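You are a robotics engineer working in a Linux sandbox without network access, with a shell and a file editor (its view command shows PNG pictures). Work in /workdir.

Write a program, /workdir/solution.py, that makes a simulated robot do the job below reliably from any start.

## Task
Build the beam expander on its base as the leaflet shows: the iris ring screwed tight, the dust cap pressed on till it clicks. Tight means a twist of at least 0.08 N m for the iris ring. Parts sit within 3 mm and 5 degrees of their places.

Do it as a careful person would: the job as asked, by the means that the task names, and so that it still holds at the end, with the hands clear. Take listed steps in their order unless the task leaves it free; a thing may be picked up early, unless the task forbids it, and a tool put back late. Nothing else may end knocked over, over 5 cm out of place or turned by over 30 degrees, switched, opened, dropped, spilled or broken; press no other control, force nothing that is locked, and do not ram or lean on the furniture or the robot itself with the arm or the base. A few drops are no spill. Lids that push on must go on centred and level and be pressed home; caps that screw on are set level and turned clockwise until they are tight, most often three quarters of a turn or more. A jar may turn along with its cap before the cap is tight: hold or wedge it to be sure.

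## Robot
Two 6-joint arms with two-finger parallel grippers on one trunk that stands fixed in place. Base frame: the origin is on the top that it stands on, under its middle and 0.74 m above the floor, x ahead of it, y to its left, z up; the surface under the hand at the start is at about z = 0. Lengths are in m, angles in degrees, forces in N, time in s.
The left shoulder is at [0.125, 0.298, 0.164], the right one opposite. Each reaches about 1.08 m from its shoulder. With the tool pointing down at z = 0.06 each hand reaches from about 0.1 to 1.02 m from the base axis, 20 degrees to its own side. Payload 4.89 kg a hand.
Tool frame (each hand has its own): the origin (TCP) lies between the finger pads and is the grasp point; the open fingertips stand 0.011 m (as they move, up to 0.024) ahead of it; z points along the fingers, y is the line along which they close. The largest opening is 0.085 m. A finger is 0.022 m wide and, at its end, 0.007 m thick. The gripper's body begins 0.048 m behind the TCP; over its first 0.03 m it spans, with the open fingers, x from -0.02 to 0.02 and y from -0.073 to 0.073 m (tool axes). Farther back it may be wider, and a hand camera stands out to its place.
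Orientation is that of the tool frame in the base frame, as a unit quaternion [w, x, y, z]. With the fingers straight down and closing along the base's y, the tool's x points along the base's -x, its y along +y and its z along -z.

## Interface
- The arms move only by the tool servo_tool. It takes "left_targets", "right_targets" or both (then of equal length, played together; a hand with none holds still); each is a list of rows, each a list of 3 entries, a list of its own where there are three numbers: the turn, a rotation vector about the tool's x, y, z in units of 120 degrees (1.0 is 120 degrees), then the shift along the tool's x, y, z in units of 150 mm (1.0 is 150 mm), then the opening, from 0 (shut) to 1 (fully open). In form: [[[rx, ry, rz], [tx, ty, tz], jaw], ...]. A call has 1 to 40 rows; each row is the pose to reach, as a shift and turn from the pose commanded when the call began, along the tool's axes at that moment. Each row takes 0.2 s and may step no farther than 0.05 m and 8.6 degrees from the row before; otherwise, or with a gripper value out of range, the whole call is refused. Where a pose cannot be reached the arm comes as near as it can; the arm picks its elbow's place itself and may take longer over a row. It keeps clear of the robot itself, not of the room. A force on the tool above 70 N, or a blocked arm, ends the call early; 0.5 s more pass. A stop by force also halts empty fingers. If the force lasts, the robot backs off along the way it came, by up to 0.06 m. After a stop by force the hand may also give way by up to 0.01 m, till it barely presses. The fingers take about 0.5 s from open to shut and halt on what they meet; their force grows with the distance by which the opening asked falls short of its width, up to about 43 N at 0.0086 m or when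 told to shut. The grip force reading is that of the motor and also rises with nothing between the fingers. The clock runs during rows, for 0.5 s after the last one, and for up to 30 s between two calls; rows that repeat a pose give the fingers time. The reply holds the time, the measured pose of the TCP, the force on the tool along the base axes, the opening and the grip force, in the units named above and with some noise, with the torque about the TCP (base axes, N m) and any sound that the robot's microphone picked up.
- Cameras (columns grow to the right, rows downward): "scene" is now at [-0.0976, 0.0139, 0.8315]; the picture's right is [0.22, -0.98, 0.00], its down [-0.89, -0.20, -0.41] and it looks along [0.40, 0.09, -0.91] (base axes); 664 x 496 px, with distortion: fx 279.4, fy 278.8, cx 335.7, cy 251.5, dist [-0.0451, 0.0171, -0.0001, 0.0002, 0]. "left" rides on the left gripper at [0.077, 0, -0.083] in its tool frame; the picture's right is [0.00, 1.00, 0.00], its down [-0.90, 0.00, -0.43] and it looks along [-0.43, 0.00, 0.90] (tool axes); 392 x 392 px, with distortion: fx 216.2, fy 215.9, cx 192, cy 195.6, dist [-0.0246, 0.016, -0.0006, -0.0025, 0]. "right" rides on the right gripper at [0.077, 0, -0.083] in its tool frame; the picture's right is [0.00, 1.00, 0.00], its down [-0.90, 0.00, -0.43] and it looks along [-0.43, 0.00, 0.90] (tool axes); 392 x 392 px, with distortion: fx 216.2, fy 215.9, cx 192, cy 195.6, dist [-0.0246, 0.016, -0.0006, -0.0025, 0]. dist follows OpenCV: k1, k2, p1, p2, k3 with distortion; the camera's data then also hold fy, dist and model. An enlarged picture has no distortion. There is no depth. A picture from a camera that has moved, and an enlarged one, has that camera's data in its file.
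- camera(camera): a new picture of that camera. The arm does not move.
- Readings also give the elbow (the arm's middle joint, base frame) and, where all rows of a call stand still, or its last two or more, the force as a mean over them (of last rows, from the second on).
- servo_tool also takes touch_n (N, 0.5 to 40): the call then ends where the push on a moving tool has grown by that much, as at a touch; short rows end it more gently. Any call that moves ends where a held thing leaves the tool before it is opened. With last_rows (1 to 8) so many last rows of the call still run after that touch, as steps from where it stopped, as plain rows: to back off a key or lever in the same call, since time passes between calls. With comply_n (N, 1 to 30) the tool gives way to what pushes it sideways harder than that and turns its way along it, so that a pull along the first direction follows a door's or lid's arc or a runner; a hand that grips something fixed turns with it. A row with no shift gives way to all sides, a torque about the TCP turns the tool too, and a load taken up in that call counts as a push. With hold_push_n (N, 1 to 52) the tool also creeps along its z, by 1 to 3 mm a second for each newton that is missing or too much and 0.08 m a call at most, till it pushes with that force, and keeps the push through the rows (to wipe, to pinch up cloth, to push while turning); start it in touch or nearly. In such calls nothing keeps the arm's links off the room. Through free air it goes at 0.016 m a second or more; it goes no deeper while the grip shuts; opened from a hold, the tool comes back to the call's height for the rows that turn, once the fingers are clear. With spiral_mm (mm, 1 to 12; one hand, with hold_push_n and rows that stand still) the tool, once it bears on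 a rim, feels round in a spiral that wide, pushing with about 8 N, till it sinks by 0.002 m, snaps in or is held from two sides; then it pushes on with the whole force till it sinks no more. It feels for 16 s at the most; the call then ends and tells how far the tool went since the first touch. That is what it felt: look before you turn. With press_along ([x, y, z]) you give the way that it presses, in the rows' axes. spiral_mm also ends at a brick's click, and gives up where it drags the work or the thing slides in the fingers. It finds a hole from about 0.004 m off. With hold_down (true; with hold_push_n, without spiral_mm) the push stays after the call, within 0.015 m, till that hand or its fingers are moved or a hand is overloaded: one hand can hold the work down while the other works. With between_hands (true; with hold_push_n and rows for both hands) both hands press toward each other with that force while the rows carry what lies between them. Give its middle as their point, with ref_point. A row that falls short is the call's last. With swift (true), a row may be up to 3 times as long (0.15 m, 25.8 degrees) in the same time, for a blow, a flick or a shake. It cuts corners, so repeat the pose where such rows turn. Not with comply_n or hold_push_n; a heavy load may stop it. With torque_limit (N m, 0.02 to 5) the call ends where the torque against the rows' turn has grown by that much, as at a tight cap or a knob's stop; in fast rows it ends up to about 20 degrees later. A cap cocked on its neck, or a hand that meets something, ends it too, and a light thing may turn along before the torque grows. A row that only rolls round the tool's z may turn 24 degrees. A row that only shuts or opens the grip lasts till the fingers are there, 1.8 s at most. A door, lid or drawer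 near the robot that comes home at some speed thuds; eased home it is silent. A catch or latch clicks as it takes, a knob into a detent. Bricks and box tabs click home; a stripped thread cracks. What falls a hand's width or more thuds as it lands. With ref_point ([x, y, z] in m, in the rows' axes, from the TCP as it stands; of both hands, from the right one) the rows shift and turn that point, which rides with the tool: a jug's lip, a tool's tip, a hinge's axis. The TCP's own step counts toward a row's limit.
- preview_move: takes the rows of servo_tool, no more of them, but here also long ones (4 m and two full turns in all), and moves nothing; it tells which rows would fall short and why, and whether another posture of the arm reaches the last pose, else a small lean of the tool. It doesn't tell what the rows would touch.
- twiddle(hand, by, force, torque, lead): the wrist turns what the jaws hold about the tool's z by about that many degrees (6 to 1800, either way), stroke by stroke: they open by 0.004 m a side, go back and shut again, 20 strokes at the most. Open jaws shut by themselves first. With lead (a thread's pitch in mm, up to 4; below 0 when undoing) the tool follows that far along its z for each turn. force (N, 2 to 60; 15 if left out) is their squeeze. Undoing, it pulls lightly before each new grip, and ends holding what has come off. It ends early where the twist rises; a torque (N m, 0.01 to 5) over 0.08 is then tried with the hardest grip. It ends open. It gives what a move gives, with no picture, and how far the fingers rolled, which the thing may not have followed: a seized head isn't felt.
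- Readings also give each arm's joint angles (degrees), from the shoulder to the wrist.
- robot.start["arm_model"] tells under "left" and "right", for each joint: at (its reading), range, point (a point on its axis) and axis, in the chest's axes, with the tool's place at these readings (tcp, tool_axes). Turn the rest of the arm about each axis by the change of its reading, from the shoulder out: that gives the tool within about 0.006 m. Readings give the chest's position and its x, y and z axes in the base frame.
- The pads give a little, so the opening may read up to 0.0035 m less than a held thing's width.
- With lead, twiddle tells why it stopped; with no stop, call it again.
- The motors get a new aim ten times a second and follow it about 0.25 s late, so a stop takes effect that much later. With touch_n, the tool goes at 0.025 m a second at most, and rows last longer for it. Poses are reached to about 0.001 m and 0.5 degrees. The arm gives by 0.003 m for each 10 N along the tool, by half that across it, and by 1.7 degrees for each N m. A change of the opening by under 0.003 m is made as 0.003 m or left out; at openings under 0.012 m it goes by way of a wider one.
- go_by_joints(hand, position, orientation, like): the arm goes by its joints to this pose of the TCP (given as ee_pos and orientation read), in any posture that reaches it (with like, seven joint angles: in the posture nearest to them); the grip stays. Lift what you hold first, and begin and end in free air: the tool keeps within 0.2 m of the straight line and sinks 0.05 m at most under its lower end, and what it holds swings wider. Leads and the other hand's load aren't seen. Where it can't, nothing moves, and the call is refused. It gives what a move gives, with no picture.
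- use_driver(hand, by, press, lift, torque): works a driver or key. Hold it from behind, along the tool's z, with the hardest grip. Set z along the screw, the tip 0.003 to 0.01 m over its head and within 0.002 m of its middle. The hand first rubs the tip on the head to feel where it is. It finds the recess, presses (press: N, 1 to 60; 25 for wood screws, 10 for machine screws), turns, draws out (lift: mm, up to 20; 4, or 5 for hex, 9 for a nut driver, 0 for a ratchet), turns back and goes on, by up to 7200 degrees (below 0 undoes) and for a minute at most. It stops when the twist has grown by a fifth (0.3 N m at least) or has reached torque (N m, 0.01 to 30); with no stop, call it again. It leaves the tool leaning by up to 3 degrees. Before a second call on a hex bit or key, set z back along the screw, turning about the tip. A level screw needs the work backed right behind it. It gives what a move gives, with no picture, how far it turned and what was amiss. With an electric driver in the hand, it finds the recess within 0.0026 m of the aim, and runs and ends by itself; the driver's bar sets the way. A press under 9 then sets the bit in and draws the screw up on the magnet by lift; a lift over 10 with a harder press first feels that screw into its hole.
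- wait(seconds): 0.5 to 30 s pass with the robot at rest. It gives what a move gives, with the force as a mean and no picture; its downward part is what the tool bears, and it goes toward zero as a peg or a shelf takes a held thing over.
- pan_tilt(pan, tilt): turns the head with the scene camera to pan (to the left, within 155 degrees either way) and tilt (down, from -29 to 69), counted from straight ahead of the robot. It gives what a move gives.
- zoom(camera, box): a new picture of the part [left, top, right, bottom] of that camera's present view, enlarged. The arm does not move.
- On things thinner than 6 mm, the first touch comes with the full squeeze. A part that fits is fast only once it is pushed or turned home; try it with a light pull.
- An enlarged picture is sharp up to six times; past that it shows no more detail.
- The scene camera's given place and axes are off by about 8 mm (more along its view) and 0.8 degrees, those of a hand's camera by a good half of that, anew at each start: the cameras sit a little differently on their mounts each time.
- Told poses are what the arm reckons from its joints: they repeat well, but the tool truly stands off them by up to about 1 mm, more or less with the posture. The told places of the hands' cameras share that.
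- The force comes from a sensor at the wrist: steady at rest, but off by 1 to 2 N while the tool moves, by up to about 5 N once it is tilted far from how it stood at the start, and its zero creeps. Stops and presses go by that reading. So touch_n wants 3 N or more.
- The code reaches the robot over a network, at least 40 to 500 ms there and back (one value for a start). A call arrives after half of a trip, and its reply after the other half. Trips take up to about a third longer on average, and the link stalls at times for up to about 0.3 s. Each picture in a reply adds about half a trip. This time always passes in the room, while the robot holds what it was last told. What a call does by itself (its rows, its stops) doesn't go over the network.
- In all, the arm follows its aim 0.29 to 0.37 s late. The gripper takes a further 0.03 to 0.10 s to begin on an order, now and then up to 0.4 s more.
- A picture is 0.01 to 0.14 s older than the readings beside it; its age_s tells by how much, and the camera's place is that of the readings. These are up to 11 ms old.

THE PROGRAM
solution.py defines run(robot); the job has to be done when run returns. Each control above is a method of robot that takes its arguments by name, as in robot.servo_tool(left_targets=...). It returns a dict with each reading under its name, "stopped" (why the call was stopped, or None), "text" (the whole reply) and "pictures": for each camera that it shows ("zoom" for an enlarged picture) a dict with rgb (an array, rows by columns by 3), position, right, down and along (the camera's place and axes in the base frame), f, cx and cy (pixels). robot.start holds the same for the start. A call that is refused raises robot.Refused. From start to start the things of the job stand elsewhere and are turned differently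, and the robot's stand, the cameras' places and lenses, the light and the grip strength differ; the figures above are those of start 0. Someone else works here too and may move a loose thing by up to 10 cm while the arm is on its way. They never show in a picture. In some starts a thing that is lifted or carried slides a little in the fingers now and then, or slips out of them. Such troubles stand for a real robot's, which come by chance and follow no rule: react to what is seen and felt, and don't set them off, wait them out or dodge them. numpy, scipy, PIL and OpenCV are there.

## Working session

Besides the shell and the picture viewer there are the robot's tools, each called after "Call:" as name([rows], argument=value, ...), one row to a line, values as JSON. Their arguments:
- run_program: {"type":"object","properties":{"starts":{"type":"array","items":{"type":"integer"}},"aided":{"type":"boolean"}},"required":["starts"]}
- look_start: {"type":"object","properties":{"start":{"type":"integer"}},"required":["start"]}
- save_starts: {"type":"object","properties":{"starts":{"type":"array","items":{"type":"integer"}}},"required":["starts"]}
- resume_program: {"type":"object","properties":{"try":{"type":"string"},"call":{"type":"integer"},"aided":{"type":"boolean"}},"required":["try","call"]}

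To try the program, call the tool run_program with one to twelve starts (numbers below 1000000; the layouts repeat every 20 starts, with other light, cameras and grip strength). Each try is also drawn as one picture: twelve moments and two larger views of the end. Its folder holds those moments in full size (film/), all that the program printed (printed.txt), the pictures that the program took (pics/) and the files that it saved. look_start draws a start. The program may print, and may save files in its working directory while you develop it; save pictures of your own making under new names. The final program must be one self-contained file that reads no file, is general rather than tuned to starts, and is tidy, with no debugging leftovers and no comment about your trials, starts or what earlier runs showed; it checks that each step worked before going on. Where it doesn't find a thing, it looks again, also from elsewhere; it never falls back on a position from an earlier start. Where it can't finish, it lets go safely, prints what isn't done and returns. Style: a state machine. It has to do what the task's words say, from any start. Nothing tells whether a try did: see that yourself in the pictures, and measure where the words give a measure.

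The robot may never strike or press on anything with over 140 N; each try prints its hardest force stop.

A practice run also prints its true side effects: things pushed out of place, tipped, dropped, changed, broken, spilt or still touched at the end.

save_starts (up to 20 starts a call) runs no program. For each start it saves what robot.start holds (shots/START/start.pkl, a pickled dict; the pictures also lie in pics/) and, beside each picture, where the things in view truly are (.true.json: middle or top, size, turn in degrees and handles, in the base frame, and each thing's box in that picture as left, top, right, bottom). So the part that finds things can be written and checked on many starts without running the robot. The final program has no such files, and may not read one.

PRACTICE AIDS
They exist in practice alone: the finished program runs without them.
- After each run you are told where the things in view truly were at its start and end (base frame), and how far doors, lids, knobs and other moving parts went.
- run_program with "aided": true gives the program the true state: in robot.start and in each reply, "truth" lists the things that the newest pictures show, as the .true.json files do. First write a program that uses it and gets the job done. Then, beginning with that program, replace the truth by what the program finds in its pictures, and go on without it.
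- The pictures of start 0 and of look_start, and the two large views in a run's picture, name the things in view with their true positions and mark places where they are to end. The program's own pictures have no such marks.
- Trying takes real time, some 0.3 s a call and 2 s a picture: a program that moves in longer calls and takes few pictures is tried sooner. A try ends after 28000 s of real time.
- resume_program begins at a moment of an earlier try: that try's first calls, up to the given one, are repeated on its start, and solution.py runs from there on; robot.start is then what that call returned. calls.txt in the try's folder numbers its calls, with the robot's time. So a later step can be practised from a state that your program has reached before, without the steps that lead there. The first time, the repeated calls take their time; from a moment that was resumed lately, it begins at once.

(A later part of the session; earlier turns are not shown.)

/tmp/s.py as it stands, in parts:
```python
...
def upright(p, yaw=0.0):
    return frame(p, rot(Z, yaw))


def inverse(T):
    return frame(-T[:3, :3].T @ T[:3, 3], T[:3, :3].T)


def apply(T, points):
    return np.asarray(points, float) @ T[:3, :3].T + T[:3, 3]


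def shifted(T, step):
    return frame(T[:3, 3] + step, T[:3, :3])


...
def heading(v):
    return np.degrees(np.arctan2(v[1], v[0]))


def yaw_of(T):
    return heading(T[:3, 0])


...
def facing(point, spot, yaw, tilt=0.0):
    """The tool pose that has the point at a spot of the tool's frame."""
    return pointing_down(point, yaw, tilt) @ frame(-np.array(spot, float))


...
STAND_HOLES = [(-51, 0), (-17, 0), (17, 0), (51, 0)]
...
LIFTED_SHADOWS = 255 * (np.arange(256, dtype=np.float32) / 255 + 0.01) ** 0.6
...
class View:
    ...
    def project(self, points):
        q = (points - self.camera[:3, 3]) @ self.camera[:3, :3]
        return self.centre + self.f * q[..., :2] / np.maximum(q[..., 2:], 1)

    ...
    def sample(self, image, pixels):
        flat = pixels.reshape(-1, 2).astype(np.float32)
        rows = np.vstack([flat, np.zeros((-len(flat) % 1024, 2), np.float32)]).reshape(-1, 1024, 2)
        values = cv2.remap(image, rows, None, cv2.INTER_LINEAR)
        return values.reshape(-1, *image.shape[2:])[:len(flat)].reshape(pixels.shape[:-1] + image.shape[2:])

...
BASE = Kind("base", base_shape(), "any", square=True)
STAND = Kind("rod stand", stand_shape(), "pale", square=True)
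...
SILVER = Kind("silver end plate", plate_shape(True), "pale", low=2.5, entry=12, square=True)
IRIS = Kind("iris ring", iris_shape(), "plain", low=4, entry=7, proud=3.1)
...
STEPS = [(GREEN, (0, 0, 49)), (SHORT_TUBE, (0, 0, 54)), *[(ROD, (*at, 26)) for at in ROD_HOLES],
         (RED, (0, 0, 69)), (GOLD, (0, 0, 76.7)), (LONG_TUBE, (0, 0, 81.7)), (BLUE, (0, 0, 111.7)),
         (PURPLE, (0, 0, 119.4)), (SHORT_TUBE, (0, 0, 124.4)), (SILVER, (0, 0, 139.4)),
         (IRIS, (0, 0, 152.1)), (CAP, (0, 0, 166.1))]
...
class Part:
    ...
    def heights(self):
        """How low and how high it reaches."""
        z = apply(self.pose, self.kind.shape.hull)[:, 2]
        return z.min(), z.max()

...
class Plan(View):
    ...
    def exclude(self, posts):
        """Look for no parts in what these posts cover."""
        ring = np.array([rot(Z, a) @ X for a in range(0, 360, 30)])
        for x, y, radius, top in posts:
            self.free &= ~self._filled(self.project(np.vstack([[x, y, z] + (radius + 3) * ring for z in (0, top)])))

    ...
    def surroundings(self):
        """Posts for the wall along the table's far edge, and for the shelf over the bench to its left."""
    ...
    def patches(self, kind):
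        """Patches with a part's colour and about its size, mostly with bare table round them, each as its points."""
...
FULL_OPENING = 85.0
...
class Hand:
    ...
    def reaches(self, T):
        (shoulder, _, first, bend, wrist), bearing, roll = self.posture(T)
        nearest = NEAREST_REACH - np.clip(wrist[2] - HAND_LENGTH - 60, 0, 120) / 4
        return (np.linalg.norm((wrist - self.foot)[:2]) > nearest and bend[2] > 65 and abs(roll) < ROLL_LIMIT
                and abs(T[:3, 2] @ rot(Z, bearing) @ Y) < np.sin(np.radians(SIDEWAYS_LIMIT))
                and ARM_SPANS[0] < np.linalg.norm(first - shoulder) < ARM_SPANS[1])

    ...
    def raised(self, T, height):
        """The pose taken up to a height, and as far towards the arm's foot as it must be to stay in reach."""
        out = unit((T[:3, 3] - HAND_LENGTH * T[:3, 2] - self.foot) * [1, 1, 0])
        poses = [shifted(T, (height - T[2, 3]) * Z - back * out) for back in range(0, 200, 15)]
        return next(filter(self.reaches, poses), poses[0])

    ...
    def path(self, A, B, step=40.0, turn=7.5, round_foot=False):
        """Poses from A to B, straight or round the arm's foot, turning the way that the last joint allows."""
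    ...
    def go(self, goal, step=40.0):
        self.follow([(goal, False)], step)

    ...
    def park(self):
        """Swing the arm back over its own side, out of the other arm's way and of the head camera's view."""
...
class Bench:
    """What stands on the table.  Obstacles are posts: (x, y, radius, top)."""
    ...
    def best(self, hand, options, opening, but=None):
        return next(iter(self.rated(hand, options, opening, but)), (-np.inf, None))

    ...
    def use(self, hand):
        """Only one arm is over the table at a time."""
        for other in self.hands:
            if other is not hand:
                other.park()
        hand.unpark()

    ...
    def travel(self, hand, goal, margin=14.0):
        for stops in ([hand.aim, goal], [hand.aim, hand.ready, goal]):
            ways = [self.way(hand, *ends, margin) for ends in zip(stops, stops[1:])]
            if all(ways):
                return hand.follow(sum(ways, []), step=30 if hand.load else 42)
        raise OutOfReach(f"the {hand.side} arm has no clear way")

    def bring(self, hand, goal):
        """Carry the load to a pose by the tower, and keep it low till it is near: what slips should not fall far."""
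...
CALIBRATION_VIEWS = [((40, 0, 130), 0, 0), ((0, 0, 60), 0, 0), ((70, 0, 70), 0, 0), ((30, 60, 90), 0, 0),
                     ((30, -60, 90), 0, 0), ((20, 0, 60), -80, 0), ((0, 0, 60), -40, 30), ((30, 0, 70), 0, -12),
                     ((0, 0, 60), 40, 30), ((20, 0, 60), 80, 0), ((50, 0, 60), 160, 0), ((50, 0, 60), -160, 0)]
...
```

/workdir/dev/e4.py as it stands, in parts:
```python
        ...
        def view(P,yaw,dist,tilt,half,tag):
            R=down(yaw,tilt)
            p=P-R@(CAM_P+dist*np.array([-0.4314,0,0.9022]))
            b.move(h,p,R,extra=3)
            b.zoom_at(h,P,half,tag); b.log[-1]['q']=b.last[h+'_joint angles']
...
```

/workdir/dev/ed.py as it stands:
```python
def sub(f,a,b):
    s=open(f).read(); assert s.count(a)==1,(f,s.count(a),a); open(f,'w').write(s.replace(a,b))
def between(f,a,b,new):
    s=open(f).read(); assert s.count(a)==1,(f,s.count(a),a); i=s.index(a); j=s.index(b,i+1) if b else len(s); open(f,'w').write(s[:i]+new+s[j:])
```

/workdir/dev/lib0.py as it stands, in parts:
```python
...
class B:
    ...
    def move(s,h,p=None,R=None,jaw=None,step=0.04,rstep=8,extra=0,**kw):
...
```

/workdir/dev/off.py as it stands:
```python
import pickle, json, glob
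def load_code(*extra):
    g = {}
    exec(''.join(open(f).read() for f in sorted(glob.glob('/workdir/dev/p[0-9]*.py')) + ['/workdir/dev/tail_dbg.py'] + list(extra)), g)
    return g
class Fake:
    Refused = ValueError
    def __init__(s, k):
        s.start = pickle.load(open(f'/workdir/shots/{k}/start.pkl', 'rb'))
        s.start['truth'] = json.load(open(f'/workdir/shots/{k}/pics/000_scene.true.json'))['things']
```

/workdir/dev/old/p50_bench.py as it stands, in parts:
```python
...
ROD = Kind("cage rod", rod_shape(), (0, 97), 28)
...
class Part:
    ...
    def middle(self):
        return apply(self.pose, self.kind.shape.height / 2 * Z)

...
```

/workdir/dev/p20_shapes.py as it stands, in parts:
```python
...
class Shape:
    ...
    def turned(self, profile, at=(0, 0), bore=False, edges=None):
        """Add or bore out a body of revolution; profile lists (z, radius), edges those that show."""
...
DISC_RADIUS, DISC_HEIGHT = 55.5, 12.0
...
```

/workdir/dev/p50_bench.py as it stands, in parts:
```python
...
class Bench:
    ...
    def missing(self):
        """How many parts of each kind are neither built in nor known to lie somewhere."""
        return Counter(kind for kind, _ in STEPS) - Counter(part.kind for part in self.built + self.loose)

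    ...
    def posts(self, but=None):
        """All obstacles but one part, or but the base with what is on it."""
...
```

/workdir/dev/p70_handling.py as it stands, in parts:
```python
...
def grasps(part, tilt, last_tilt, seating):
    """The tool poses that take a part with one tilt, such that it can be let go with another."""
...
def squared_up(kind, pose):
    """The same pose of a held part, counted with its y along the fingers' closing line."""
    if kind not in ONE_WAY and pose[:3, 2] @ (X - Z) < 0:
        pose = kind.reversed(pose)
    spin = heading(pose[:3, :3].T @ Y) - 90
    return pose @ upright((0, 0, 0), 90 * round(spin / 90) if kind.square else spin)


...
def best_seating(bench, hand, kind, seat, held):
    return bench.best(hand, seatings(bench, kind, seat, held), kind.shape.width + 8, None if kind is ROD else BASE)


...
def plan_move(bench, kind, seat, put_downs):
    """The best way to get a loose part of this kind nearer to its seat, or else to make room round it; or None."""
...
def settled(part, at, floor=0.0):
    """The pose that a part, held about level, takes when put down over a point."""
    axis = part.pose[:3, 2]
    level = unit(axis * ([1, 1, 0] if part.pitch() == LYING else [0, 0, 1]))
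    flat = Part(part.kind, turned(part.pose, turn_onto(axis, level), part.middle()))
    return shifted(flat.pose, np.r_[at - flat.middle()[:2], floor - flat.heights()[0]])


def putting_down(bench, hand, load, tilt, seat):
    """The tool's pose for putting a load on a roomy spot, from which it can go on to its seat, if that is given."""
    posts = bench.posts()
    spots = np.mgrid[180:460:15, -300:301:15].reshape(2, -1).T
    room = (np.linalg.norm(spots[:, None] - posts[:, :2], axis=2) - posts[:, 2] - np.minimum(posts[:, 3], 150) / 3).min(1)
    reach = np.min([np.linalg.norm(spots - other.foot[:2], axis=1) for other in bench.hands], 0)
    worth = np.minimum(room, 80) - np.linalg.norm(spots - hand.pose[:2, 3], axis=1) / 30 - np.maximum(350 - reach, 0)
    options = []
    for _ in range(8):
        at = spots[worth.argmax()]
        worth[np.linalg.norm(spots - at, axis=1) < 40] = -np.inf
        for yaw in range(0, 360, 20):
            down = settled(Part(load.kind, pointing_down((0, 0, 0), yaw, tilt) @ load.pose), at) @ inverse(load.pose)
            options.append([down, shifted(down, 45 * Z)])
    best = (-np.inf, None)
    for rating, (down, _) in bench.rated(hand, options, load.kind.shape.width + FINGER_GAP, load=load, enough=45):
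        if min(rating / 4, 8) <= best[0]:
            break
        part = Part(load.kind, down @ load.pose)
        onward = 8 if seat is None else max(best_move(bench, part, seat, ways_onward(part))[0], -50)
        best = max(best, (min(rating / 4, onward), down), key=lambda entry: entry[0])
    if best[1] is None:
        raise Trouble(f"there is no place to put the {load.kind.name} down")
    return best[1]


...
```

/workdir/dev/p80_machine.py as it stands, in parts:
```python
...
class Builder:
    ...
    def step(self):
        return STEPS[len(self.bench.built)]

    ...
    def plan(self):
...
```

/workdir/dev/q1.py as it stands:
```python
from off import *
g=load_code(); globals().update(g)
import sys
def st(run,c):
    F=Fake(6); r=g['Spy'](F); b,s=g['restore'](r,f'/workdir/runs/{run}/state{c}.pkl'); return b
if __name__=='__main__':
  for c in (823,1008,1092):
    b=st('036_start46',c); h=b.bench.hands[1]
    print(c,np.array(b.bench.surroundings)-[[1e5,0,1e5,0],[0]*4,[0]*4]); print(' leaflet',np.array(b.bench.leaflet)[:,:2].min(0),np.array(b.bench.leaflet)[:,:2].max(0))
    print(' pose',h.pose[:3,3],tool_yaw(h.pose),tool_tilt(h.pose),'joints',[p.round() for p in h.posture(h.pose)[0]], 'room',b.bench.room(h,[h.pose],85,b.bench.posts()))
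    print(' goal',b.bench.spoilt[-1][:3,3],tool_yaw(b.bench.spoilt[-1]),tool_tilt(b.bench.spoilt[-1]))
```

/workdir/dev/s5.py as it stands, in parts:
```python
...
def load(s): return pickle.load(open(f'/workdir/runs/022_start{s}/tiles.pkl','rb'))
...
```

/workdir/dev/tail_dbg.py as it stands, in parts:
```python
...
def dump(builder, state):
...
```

View /workdir/runs/049_start70/film.png

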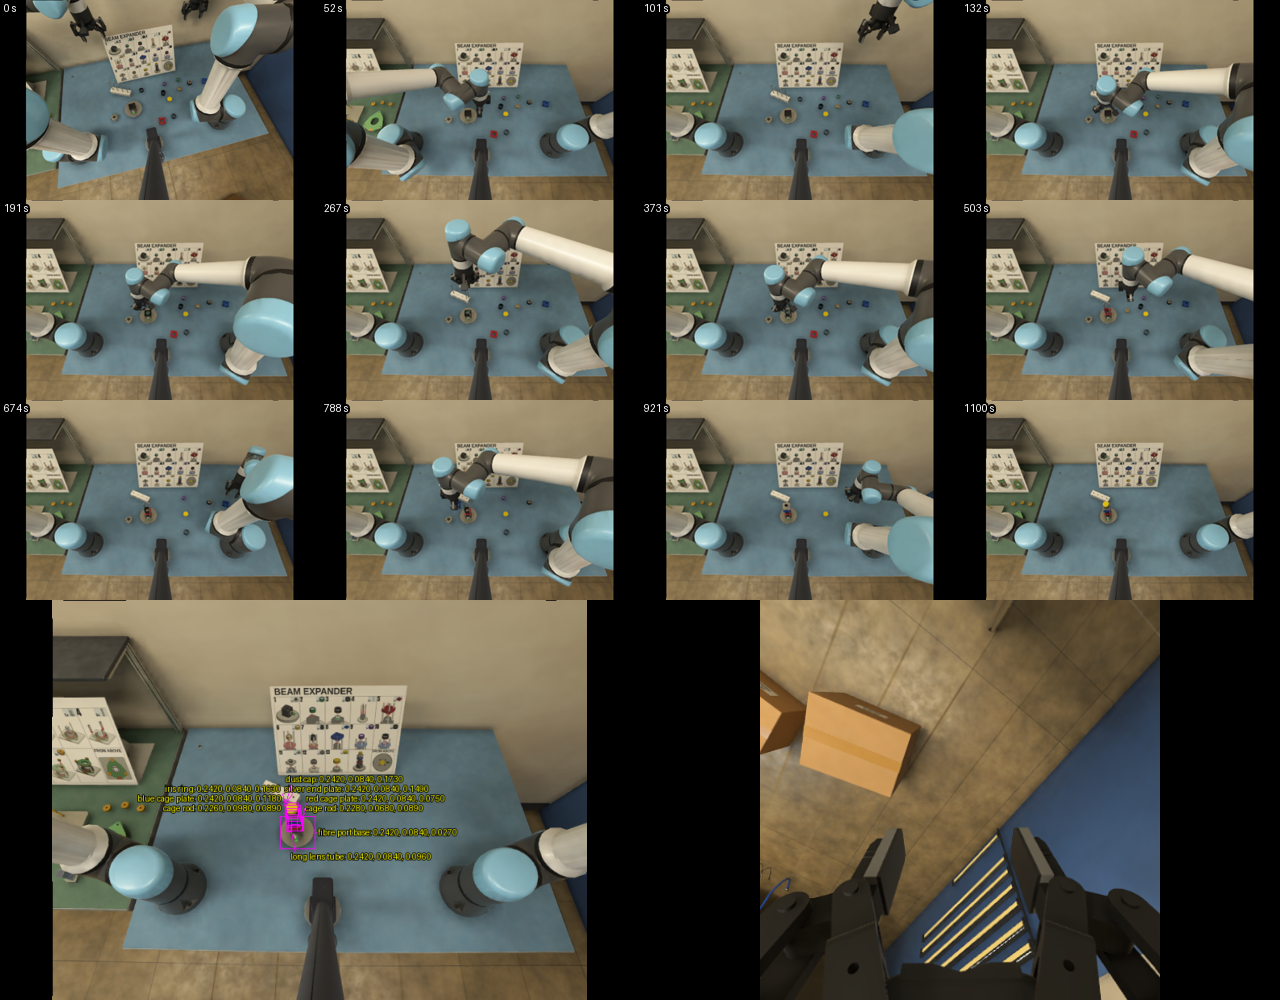

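```bash
cd /workdir/dev; cp p[0-9]*.py old/v47/; awk 'length>120 {print FILENAME":"FNR": "$0}' p[0-9]*.py; cat plan_test.py; cat pt2.py | head -40
```

```text
p20_shapes.py:175:     return shape.turned([(0, 9.45), (3, 9.45)], bore=True, edges=[0]).turned([(11, 9.45), (14, 9.45)], bore=True, edges=[1])
p20_shapes.py:185:     return shape.turned([(0, 13.5), (9, 13.5), (9, 10.3), (18.5, 10.3), (18.5, 3.7), (19.3, 3.7), (19.3, 10.4), (21, 10.4)],
p50_bench.py:116:         self.strays = [(kind, patch) for kind in self.missing() if kind.colour != "pale" for patch in plan.patches(kind)]
p50_bench.py:118:         self.strays += [(kind, patch) for kind in self.missing() if kind.colour == "pale" for patch in plan.patches(kind)]
p60_calib.py:36:         return [T if hand.reaches(T) and bench.room(hand, [T], FULL_OPENING, bench.posts()) > 15 else None for T in poses]
p70_handling.py:119:     """Where the fingers can shut across a patch at about its narrowest: the point, their yaw and what speaks against it."""
p70_handling.py:163:     room = (np.linalg.norm(spots[:, None] - posts[:, :2], axis=2) - posts[:, 2] - np.minimum(posts[:, 3], 150) / 3).min(1)
p70_handling.py:212:     guesses = [shifted(prior, -slide * Z) for slide in (np.arange(-7.5, 30, 1.5) if standing_rod else np.arange(-3, 12, 1.5))]
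p70_handling.py:241:         inner, outer = (view.sample(LIFTED_SHADOWS[view.rgb], view.project(feet[:, None] + radius * rim + 0.9 * Z)).mean(1)
p80_machine.py:240:         pose = putting_down(self.bench, hand, hand.load, self.move.last_tilt, self.step[1] if kind is self.step[0] else None)
p80_machine.py:251:         pose = settled(Part(load.kind, self.move.grasp @ load.pose), was.middle()[:2], was.heights()[0]) @ inverse(load.pose)
from off import *
import sys,time
g=load_code(); globals().update(g)
KINDS={k.name:k for k,_ in STEPS}
import re
def truth_of(k):
    F=Fake(k); return F,F.start['truth']
EXTRA={7:[('gold waveplate cell',None)],11:[('iris ring',(218,-457))],18:[('short lens tube',(283,416))]}
LEAF={0:(460,148),1:(496,-28),2:(532,-56),6:(460,-61),9:(500,4),11:(495,23),13:(490,30),15:(524,-116),17:(518,-44),18:(482,89),7:(441,-67)}
NL=[0]
def fake_go(self,legs,step):
    for b,rf in legs:
        bad=[T for T in self.path(self.aim,b,step,round_foot=rf) if not self.reaches(T)]
        if bad: print('      unreachable on way',self.side,len(bad),bad[0][:3,3],self.aim[:3,3],b[:3,3])
        self.aim=self.pose=b
    self.parked=False
Hand.follow=fake_go
_tr=Bench.travel
def _tr2(s,*a,**k): NL[0]+=1; return _tr(s,*a,**k)
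Bench.travel=_tr2
def setup(k):
    F,T=truth_of(k); b=Bench(F); rods=[]
    for t in T:
        c=1000*np.array(t['centre']); P=upright((c[0],c[1],1000*t['foot_top_z'][0]),t['yaw'])
        if t['name'].startswith('fibre'): b.base=P
        elif t['name'] in KINDS:
            b.loose.append(Part(KINDS[t['name']],P))
            if t['name']=='cage rod': rods.append(c)
    for n,p in EXTRA.get(k,[]):
        if p: b.loose.append(Part(KINDS[n],upright((*p,0))))
    rods=np.array(rods); b.stand=Part(STAND,upright(rods.mean(0)*[1,1,0],heading(rods[-1]-rods[0])))
    if k in LEAF:
        x,y=LEAF[k]; far=x+200; b.surroundings=[(far+1e5,0,1e5,1e4)]+[(far-u,560+v,60,400) for u in (30,90,150) for v in range(30,400,60)]; b.leaflet=[(x+back,y+dy,16,min(2*(back+16),270)) for dy in range(-216,217,24) for back in range(16,170,22)]
    return b
if __name__=='__main__':
  for k in map(int,sys.argv[1:]):
    b=setup(k); out=[]; t0=time.time()
    for h in b.hands: h.park()
    for kind,seat in STEPS:
        if not any(p.kind is kind for p in b.loose): b.built.append(Part(kind,upright(seat))); out.append('-'); continue
        for _ in range(4):
            m=plan_move(b,kind,seat,0)
            if not m: out.append('NONE '+kind.name); break
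            h=m.hand; b.use(h); h.asked_opening=kind.shape.width+10
            try:
                b.travel(h,m.viewpoint); r=b.room(h,[m.grasp],h.asked_opening,b.posts(m.part)); h.go(m.grasp); h.load=Part(kind,inverse(m.grasp)@m.part.pose); b.loose.remove(m.part); h.go(shifted(m.grasp,45*Z))
                tag=f"{kind.name[:4]}:{h.side[0]}{tool_tilt(m.grasp):.0f}/{r:.0f}"
                if m.seating:
                    h.load.pose=squared_up(kind,h.load.pose); r2,poses=best_seating(b,h,kind,seat,h.load.pose); n0=NL[0]; b.bring(h,poses[2]); tag+="L"*(NL[0]==n0); h.load=None; out.append(tag+f"/{r2:.0f}"); break
                poses=[putting_down(b,h,m.last_tilt,seat)]; b.travel(h,shifted(poses[0],45*Z)); b.loose.append(Part(kind,poses[0]@h.load.pose)); h.load=None; out.append(tag+f" RELAY{poses[0][:2,3].round()}")
            except Trouble as e:
                out.append(f'TROUBLE {kind.name} {e}'); h.load=None; break
        b.built.append(Part(kind,upright(seat)))
    print(k,' '.join(out),f'{time.time()-t0:.0f}s')
from plan_test import *
_t=Bench.travel
def travel(self,hand,goal,margin=14.):
    try: _t(self,hand,goal,margin)
    except Trouble:
        start=hand.aim; posts=self.posts()
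        print('FAIL',hand.side,'load',bool(hand.load),start[:3,3],tool_yaw(start).round(),hand.posture(start)[2].round(),'->',goal[:3,3],tool_yaw(goal).round(),hand.posture(goal)[2].round(), 'room',self.room(hand,[start],hand.asked_opening,posts,hand.load).round(),self.room(hand,[goal],hand.asked_opening,posts,hand.load).round())
        for h in (185,265,345,425):
            if h<start[2,3]-80: continue
            h=max(h,start[2,3],goal[2,3])
            up,over=hand.raised(start,h),hand.raised(goal,h)
            print('  ',round(h),up[:3,3],over[:3,3],[(''.join('.x'[not hand.reaches(T)] for T in hand.path(up,over,25,12,rf)),[int(self.room(hand,P,hand.asked_opening,posts,hand.load)) for P in (hand.path(start,up,25),hand.path(up,over,25,12,rf),hand.path(over,goal,25))]) for rf in (False,True)])
        raise
Bench.travel=travel
exec(open('plan_test.py').read().split("if __name__=='__main__':")[1].replace('\n  for','\nif 1:\n  for',1).replace("print(k,' '.join(out),f'{time.time()-t0:.0f}s')","pass"))
```

```bash
cd /workdir/dev; python3 - <<'E'
from ed import *
sub('p20_shapes.py','''    return shape.turned([(0, 9.45), (3, 9.45)], bore=True, edges=[0]).turned([(11, 9.45), (14, 9.45)], bore=True, edges=[1])''','''    shape.turned([(0, 9.45), (3, 9.45)], bore=True, edges=[0])
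    return shape.turned([(11, 9.45), (14, 9.45)], bore=True, edges=[1])''')
sub('p20_shapes.py','''    return shape.turned([(0, 13.5), (9, 13.5), (9, 10.3), (18.5, 10.3), (18.5, 3.7), (19.3, 3.7), (19.3, 10.4), (21, 10.4)],
                        bore=True, edges=[2, 3, 5, 7])''','''    inside = [(0, 13.5), (9, 13.5), (9, 10.3), (18.5, 10.3), (18.5, 3.7), (19.3, 3.7), (19.3, 10.4), (21, 10.4)]
    return shape.turned(inside, bore=True, edges=[2, 3, 5, 7])''')
sub('p50_bench.py','''        self.strays = [(kind, patch) for kind in self.missing() if kind.colour != "pale" for patch in plan.patches(kind)]
        plan.exclude([(*self.base[:2, 3], DISC_RADIUS, DISC_HEIGHT)])
        self.strays += [(kind, patch) for kind in self.missing() if kind.colour == "pale" for patch in plan.patches(kind)]
''','''        pale = [kind for kind in self.missing() if kind.colour == "pale"]
        self.strays = [(kind, patch) for kind in self.missing() if kind not in pale for patch in plan.patches(kind)]
        plan.exclude([(*self.base[:2, 3], DISC_RADIUS, DISC_HEIGHT)])
        self.strays += [(kind, patch) for kind in pale for patch in plan.patches(kind)]
''')
sub('p60_calib.py','''        return [T if hand.reaches(T) and bench.room(hand, [T], FULL_OPENING, bench.posts()) > 15 else None for T in poses]
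''','''        posts = bench.posts()
        return [T if hand.reaches(T) and bench.room(hand, [T], FULL_OPENING, posts) > 15 else None for T in poses]
''')
f='p70_handling.py'
sub(f,'''Where the fingers can shut across a patch at about its narrowest: the point, their yaw and what speaks against it.''','''A patch's least width, and where the fingers can shut across that: the point, their yaw and its cost.''')
sub(f,'''    room = (np.linalg.norm(spots[:, None] - posts[:, :2], axis=2) - posts[:, 2] - np.minimum(posts[:, 3], 150) / 3).min(1)
''','''    berths = posts[:, 2] + np.minimum(posts[:, 3], 150) / 3
    room = (np.linalg.norm(spots[:, None] - posts[:, :2], axis=2) - berths).min(1)
''')
sub(f,'''    guesses = [shifted(prior, -slide * Z) for slide in (np.arange(-7.5, 30, 1.5) if standing_rod else np.arange(-3, 12, 1.5))]
''','''    slides = np.arange(-7.5, 30, 1.5) if standing_rod else np.arange(-3, 12, 1.5)
    guesses = [shifted(prior, -slide * Z) for slide in slides]
''')
sub(f,'''        inner, outer = (view.sample(LIFTED_SHADOWS[view.rgb], view.project(feet[:, None] + radius * rim + 0.9 * Z)).mean(1)
                        for radius in (2.7, 3.3))
''','''        rings = [view.project(feet[:, None] + radius * rim + 0.9 * Z) for radius in (2.7, 3.3)]
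        inner, outer = (view.sample(LIFTED_SHADOWS[view.rgb], ring).mean(1) for ring in rings)
''')
f='p80_machine.py'
sub(f,'''        pose = putting_down(self.bench, hand, hand.load, self.move.last_tilt, self.step[1] if kind is self.step[0] else None)
''','''        seat = self.step[1] if kind is self.step[0] else None
        pose = putting_down(self.bench, hand, hand.load, self.move.last_tilt, seat)
''')
sub(f,'''        pose = settled(Part(load.kind, self.move.grasp @ load.pose), was.middle()[:2], was.heights()[0]) @ inverse(load.pose)
''','''        resting = settled(Part(load.kind, self.move.grasp @ load.pose), was.middle()[:2], was.heights()[0])
        pose = resting @ inverse(load.pose)
''')
E
awk 'length>120 {print FILENAME":"FNR": "$0}' p[0-9]*.py
cat > q11.py <<'E'
from q1 import *
import glob,os,re
seen={}
for d in sorted(glob.glob('/workdir/runs/0[3-4]*_start*'),reverse=True):
    k=int(d.split('start')[-1])%20
    if k in seen: continue
    fs=sorted((int(re.findall(r'state(\d+)',f)[0]) for f in glob.glob(d+'/state*.pkl')))
    for c in fs[:6]:
        try: b=st(os.path.basename(d),c).bench
        except Exception as e: continue
        if b.base is not None and len(b.loose)>=15 and b.stand and b.surroundings and len(b.surroundings)>10:
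            seen[k]=b; break
out={}
for k in sorted(seen):
    b=seen[k]; P=[p for p in b.loose if p.kind is not ROD]; M=np.array([p.middle()[:2] for p in P]); R=np.array([p.kind.radius for p in P])
    D=np.linalg.norm(M[:,None]-M,axis=2)-R[:,None]-R+1e3*np.eye(len(P))
    sp=np.array(b.stand.posts()); lf=np.array(b.leaflet)
    print(k,'base',b.base[:2,3].round(),'stand',b.stand.pose[:2,3].round(),round(yaw_of(b.stand.pose)),'leaf',lf[:,0].min().round(),lf[:,1].mean().round(),'far',round(b.surroundings[0][0]-1e5),'gap',D.min().round(),'tobase',(np.linalg.norm(M-b.base[:2,3],axis=1)-R).min().round(),'tostand',(np.linalg.norm(M[:,None]-sp[:,:2],axis=2)-R[:,None]).min().round(),'s-b',np.linalg.norm(sp[:,:2]-b.base[:2,3],axis=1).min().round(),M.min(0).round(),M.max(0).round(),'foot',min(np.linalg.norm(M-h.foot[:2],axis=1).min() for h in b.hands).round(), b.hands[0].foot)
    out[k]=dict(base=b.base,stand=b.stand.pose,leaflet=b.leaflet,surr=b.surroundings,parts=[(p.kind.name,p.pose) for p in b.loose])
pickle.dump(out,open('/tmp/layouts.pkl','wb'))
E
python3 q11.py
```

```text
0 base [158.  73.] stand [351. 267.] 57 leaf 472.0 4.0 far 685 gap 44.0 tobase 131.0 tostand 62.0 s-b 221.0 [ 119. -242.] [413. 445.] foot 251.0 [  60. -420.    0.]
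1 base [183.  41.] stand [349. 238.] 80 leaf 512.0 -39.0 far 730 gap 21.0 tobase 127.0 tostand 71.0 s-b 213.0 [ 118. -401.] [439. 236.] foot 178.0 [  60. -420.    0.]
2 base [ 416. -145.] stand [408. 178.] 115 leaf 548.0 -76.0 far 739 gap 28.0 tobase 137.0 tostand 95.0 s-b 274.0 [ 141. -405.] [366. 218.] foot 226.0 [  60. -420.    0.]
3 base [273.  -4.] stand [358. 135.] 78 leaf 457.0 4.0 far 675 gap 23.0 tobase 87.0 tostand 77.0 s-b 113.0 [ 135. -330.] [397. 218.] foot 208.0 [  60. -420.    0.]
4 base [294. -25.] stand [272. 167.] 83 leaf 448.0 -12.0 far 633 gap 23.0 tobase 124.0 tostand 61.0 s-b 142.0 [  63. -352.] [339. 303.] foot 138.0 [  60. -420.    0.]
5 base [339. -42.] stand [363. 170.] 61 leaf 534.0 2.0 far 746 gap 44.0 tobase 100.0 tostand 117.0 s-b 165.0 [ 147. -357.] [494. 358.] foot 204.0 [  60. -420.    0.]
6 base [357. -59.] stand [284. 199.] 106 leaf 473.0 14.0 far 689 gap 18.0 tobase 126.0 tostand 157.0 s-b 215.0 [  74. -373.] [462. 249.] foot 160.0 [  60. -420.    0.]
7 base [161. -45.] stand [309.  98.] 99 leaf 462.0 102.0 far 697 gap 46.0 tobase 127.0 tostand 65.0 s-b 180.0 [ 108. -339.] [456. 356.] foot 143.0 [  60. -420.    0.]
8 base [305.  80.] stand [399. 302.] 119 leaf 503.0 171.0 far 737 gap 39.0 tobase 84.0 tostand 73.0 s-b 212.0 [ 153. -237.] [416. 451.] foot 216.0 [  60. -420.    0.]
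9 base [231.  87.] stand [376. 250.] 106 leaf 520.0 10.0 far 753 gap 35.0 tobase 97.0 tostand 86.0 s-b 195.0 [ 125. -305.] [449. 317.] foot 181.0 [  60. -420.    0.]
10 base [242.  84.] stand [383. 146.] 64 leaf 483.0 5.0 far 688 gap 28.0 tobase 100.0 tostand 72.0 s-b 118.0 [ 122. -438.] [385. 208.] foot 262.0 [  60. -420.    0.]
11 base [ 226. -186.] stand [433. 117.] 88 leaf 508.0 25.0 far 736 gap 34.0 tobase 98.0 tostand 47.0 s-b 322.0 [  87. -452.] [396. 336.] foot 168.0 [  60. -420.    0.]
12 base [159. 119.] stand [387.  83.] 85 leaf 507.0 73.0 far 726 gap 23.0 tobase 101.0 tostand 65.0 s-b 230.0 [ 188. -380.] [507. 348.] foot 217.0 [  60. -420.    0.]
13 base [213.  30.] stand [387. 205.] 93 leaf 504.0 37.0 far 741 gap 24.0 tobase 125.0 tostand 74.0 s-b 214.0 [ 116. -392.] [420. 347.] foot 216.0 [  60. -420.    0.]
14 base [211. -42.] stand [408. 177.] 97 leaf 521.0 21.0 far 752 gap 18.0 tobase 93.0 tostand 38.0 s-b 263.0 [ 155. -379.] [435. 260.] foot 269.0 [  60. -420.    0.]
15 base [ 126. -108.] stand [456. 103.] 92 leaf 537.0 -136.0 far 731 gap 38.0 tobase 203.0 tostand 92.0 s-b 367.0 [ 300. -508.] [467. 288.] foot 244.0 [  60. -420.    0.]
16 base [168.  46.] stand [337. 172.] 112 leaf 482.0 9.0 far 689 gap 21.0 tobase 104.0 tostand 71.0 s-b 203.0 [  96. -364.] [417. 220.] foot 199.0 [  60. -420.    0.]
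17 base [415.  72.] stand [414. 258.] 100 leaf 534.0 -56.0 far 737 gap 27.0 tobase 99.0 tostand 75.0 s-b 133.0 [ 114. -264.] [473. 368.] foot 178.0 [  60. -420.    0.]
18 base [280.  45.] stand [373. 206.] 95 leaf 499.0 119.0 far 739 gap 49.0 tobase 115.0 tostand 61.0 s-b 145.0 [ 113. -268.] [534. 414.] foot 218.0 [  60. -420.    0.]
19 base [312. -30.] stand [442. 124.] 76 leaf 514.0 -152.0 far 728 gap 47.0 tobase 86.0 tostand 65.0 s-b 154.0 [ 151. -413.] [433. 230.] foot 203.0 [  60. -420.    0.]
```

```bash
cd /workdir/dev; cat > rand_test.py <<'E'
from plan_test import *
import pickle
LAY=pickle.load(open('/tmp/layouts.pkl','rb')); F0=Fake(6)
def layout(seed):
    rng=np.random.default_rng(seed); L=LAY[rng.integers(20)]; b=Bench(F0); b.leaflet,b.surroundings=list(L['leaflet']),list(L['surr'])
    lf=np.array(b.leaflet); front=lf[:,0].min()
    while True:
        p=np.r_[rng.uniform(125,420),rng.uniform(-190,125),0]
        if p[0]<front-112 and np.linalg.norm(p[:2]-[48,0])>120: break
    b.base=upright(p,rng.uniform(-180,180))
    while True:
        S=Part(STAND,upright((rng.uniform(270,460),rng.uniform(80,305),0),rng.uniform(55,120))); sp=np.array(S.posts())
        if np.linalg.norm(sp[:,:2]-p[:2],axis=1).min()>110 and S.pose[0,3]<front-70: break
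    b.stand=S; b.loose=[Part(ROD,S.pose@upright((*at,4))) for at in STAND_HOLES]; P=[]
    for kind,_ in STEPS:
        while kind is not ROD:
            q=np.r_[rng.uniform(65,530),rng.uniform(-500,450)]; r=kind.radius
            if (min(np.linalg.norm(q-h.foot[:2]) for h in b.hands)>138 and np.linalg.norm(q-p[:2])-r>84 and np.linalg.norm(sp[:,:2]-q,axis=1).min()-r>38
                and np.linalg.norm(lf[:,:2]-q,axis=1).min()>65 and np.linalg.norm(q-[40,0])>75 and all(np.linalg.norm(o.middle()[:2]-q)-r-o.kind.radius>18 for o in P) and np.linalg.norm(q-p[:2])<450):
                P.append(Part(kind,upright((*q,0),rng.uniform(-180,180)))); break
    b.loose+=P
    return b
def views(b,h):
    def viewpoints(yaw):
        top=apply(b.base,54*Z); posts=b.posts()
        return [T if h.reaches(T) and b.room(h,[T],85,posts)>15 else None for T in [facing(top,s,yaw+t,l) for s,t,l in CALIBRATION_VIEWS]]
    nat=heading(b.base[:3,3]-h.foot)
    yaw=max(nat+np.array([0,-30,30,-60,60,-90,90,-120,120]),key=lambda y:sum(T is not None for T in viewpoints(y)[:10]))
    return [T for T in viewpoints(yaw) if T is not None][:10]
def simulate(seed):
    b=layout(seed); out=[]; bad=[]
    for h in b.hands: h.park()
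    for h in b.hands[::-1]:
        V=views(b,h); b.use(h)
        if len(V)<7: bad.append(f'CALIB {h.side} {len(V)}')
        for T in V:
            try: b.travel(h,T)
            except Trouble as e: bad.append(f'calib way {h.side}')
    for kind,seat in STEPS:
        done=False; b.spoilt=[]; pd=0
        for _ in range(8):
            m=plan_move(b,kind,seat,pd)
            if not m: bad.append('NONE '+kind.name+str([p.middle().round() for p in b.loose if p.kind is kind])); break
            h=m.hand; b.use(h); k=m.part.kind; h.asked_opening=k.shape.width+10
            try:
                b.spoilt.append(m.grasp); b.travel(h,m.viewpoint); h.go(m.grasp); b.spoilt.pop(); h.load=Part(k,inverse(m.grasp)@m.part.pose); b.loose.remove(m.part); h.go(shifted(m.grasp,45*Z))
                if m.seating:
                    h.load.pose=squared_up(kind,h.load.pose); r2,poses=best_seating(b,h,kind,seat,h.load.pose); b.spoilt.append(poses[0]); b.bring(h,poses[2]); h.go(poses[1]); h.go(poses[0]); h.load=None; h.go(poses[1]); h.go(poses[2]); done=True
                    if kind is IRIS:
                        part=Part(SILVER,b.base@b.built[-1].pose)
                        if not b.best(h,[[G,shifted(G,45*Z)] for G in grasps(part,0,0,True)],50.6,BASE)[1]: bad.append('SQUARE')
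                    break
                P=putting_down(b,h,h.load,m.last_tilt,seat if k is kind else None); b.travel(h,shifted(P,45*Z)); b.loose.append(Part(k,P@h.load.pose)); h.go(P); h.load=None; h.go(shifted(P,60*Z)); pd+=1; out.append(k.name[:4])
            except Trouble as e:
                bad.append(f'trouble {kind.name}: {e}')
                if h.load: b.loose.append(m.part)
                h.load=None; h.aim=h.pose=h.raised(h.aim,max(h.aim[2,3],280))
        if not done:
            bad.append('STUCK '+kind.name)
            for p in b.loose:
                if p.kind is kind: b.loose.remove(p); break
        b.built.append(Part(kind,upright(seat)))
    print(seed,b.base[:2,3].round(),'relays',out,bad,flush=True)
if __name__=='__main__':
    for s in range(int(sys.argv[1]),int(sys.argv[2])): simulate(s)
E
export OMP_NUM_THREADS=1 OPENBLAS_NUM_THREADS=1; (timeout 500 python3 rand_test.py 0 60 > /tmp/r0.txt 2>&1 &) ; timeout 500 python3 rand_test.py 60 120 > /tmp/r1.txt 2>&1; cat /tmp/r0.txt /tmp/r1.txt | cut -c1-260
```

```text
0 [ 205. -177.] relays ['long'] []
1 [ 405. -145.] relays ['shor'] []
2 [213.  66.] relays ['blue'] []
3 [195.  62.] relays [] []
4 [276. 118.] relays [] []
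5 [363. -28.] relays [] []
6 [226. -74.] relays ['gold', 'long', 'blue'] []
7 [191. -95.] relays ['purp'] []
8 [358.  84.] relays [] []
9 [210.  -0.] relays [] []
10 [186.  71.] relays [] []
11 [272.  -1.] relays ['dust'] []
12 [178. -80.] relays [] []
13 [377.  65.] relays ['gold', 'long', 'shor', 'silv', 'dust'] []
14 [231.  31.] relays ['gold'] []
15 [366. -82.] relays [] []
16 [ 252. -160.] relays ['blue'] []
17 [172. -14.] relays [] []
18 [ 337. -102.] relays [] []
19 [143. -92.] relays ['silv'] []
20 [ 261. -152.] relays ['gree', 'shor'] []
21 [304.  34.] relays ['shor', 'silv'] []
22 [ 184. -162.] relays [] []
23 [ 314. -149.] relays ['shor'] []
24 [245.  -9.] relays ['silv'] []
60 [ 133. -173.] relays ['gree'] []
61 [353.  21.] relays ['blue'] []
62 [346.  56.] relays ['blue'] []
63 [ 274. -127.] relays ['gold', 'shor'] []
64 [ 279. -169.] relays ['dust'] []
65 [278. -72.] relays ['gree', 'shor'] []
66 [ 329. -167.] relays [] []
67 [213.  -2.] relays ['gree'] []
      unreachable on way left 2 [ 316.07 -422.71   68.17] [ 316.07 -422.71   45.67] [ 316.07 -422.71   90.67]
68 [375.  22.] relays [] []
69 [280.  82.] relays [] []
70 [339. -89.] relays ['shor'] []
71 [281.  50.] relays [] []
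72 [ 127. -117.] relays [] []
73 [ 214. -105.] relays ['gree', 'silv'] []
74 [279.  23.] relays [] []
75 [170.  19.] relays [] []
76 [ 338. -165.] relays [] []
77 [ 288. -113.] relays [] []
78 [395. -27.] relays [] []
79 [146. 101.] relays [] []
80 [ 130. -178.] relays ['gold'] []
      unreachable on way right 1 [255.13 440.79  73.67] [255.13 440.79  28.67] [255.13 440.79  73.67]
      unreachable on way right 1 [254.53 438.16  80.63] [255.13 440.79  73.67] [245.18 396.91 189.67]
81 [187.  97.] relays [] []
82 [ 377. -121.] relays ['gree', 'iris'] []
83 [216. -82.] relays [] []
84 [391.  46.] relays [] []
85 [264. -44.] relays ['shor'] []
```

```bash
cd /workdir/dev; pkill -f rand_test; cat p[0-9]*.py > ../solution.py; mkdir -p old/v50; cp p[0-9]*.py old/v50/; python3 -c "
import ast,re,builtins
s=open('/workdir/solution.py').read(); t=ast.parse(s)
names=[n.id for n in ast.walk(t) if isinstance(n,ast.Name) and isinstance(n.ctx,ast.Load)]+[n.attr for n in ast.walk(t) if isinstance(n,ast.Attribute)]
for n in ast.walk(t):
    if isinstance(n,(ast.FunctionDef,ast.ClassDef)) and n.name not in names: print('unused',n.name)
for n in t.body:
    if isinstance(n,ast.Assign):
        for m in ast.walk(n):
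            if isinstance(m,ast.Name) and isinstance(m.ctx,ast.Store) and m.id not in names: print('unused const',m.id)
"; grep -n "print(\|open(" ../solution.py; wc ../solution.py
```

```text
unused inspect
unused rescue
unused carry
unused insert
unused let_in
unused tamp
unused screw
unused press
unused check
unused recover
unused finish
unused const UPSIDE_DOWN
1734:                print(trouble)
1849:            print(f"the {kind.name} lies the other way round")
1873:        print(f"the {part.kind.name} is not where it was")
2126:            print(f"not done: {kind.name}")
  2141  12544 103069 ../solution.py
```

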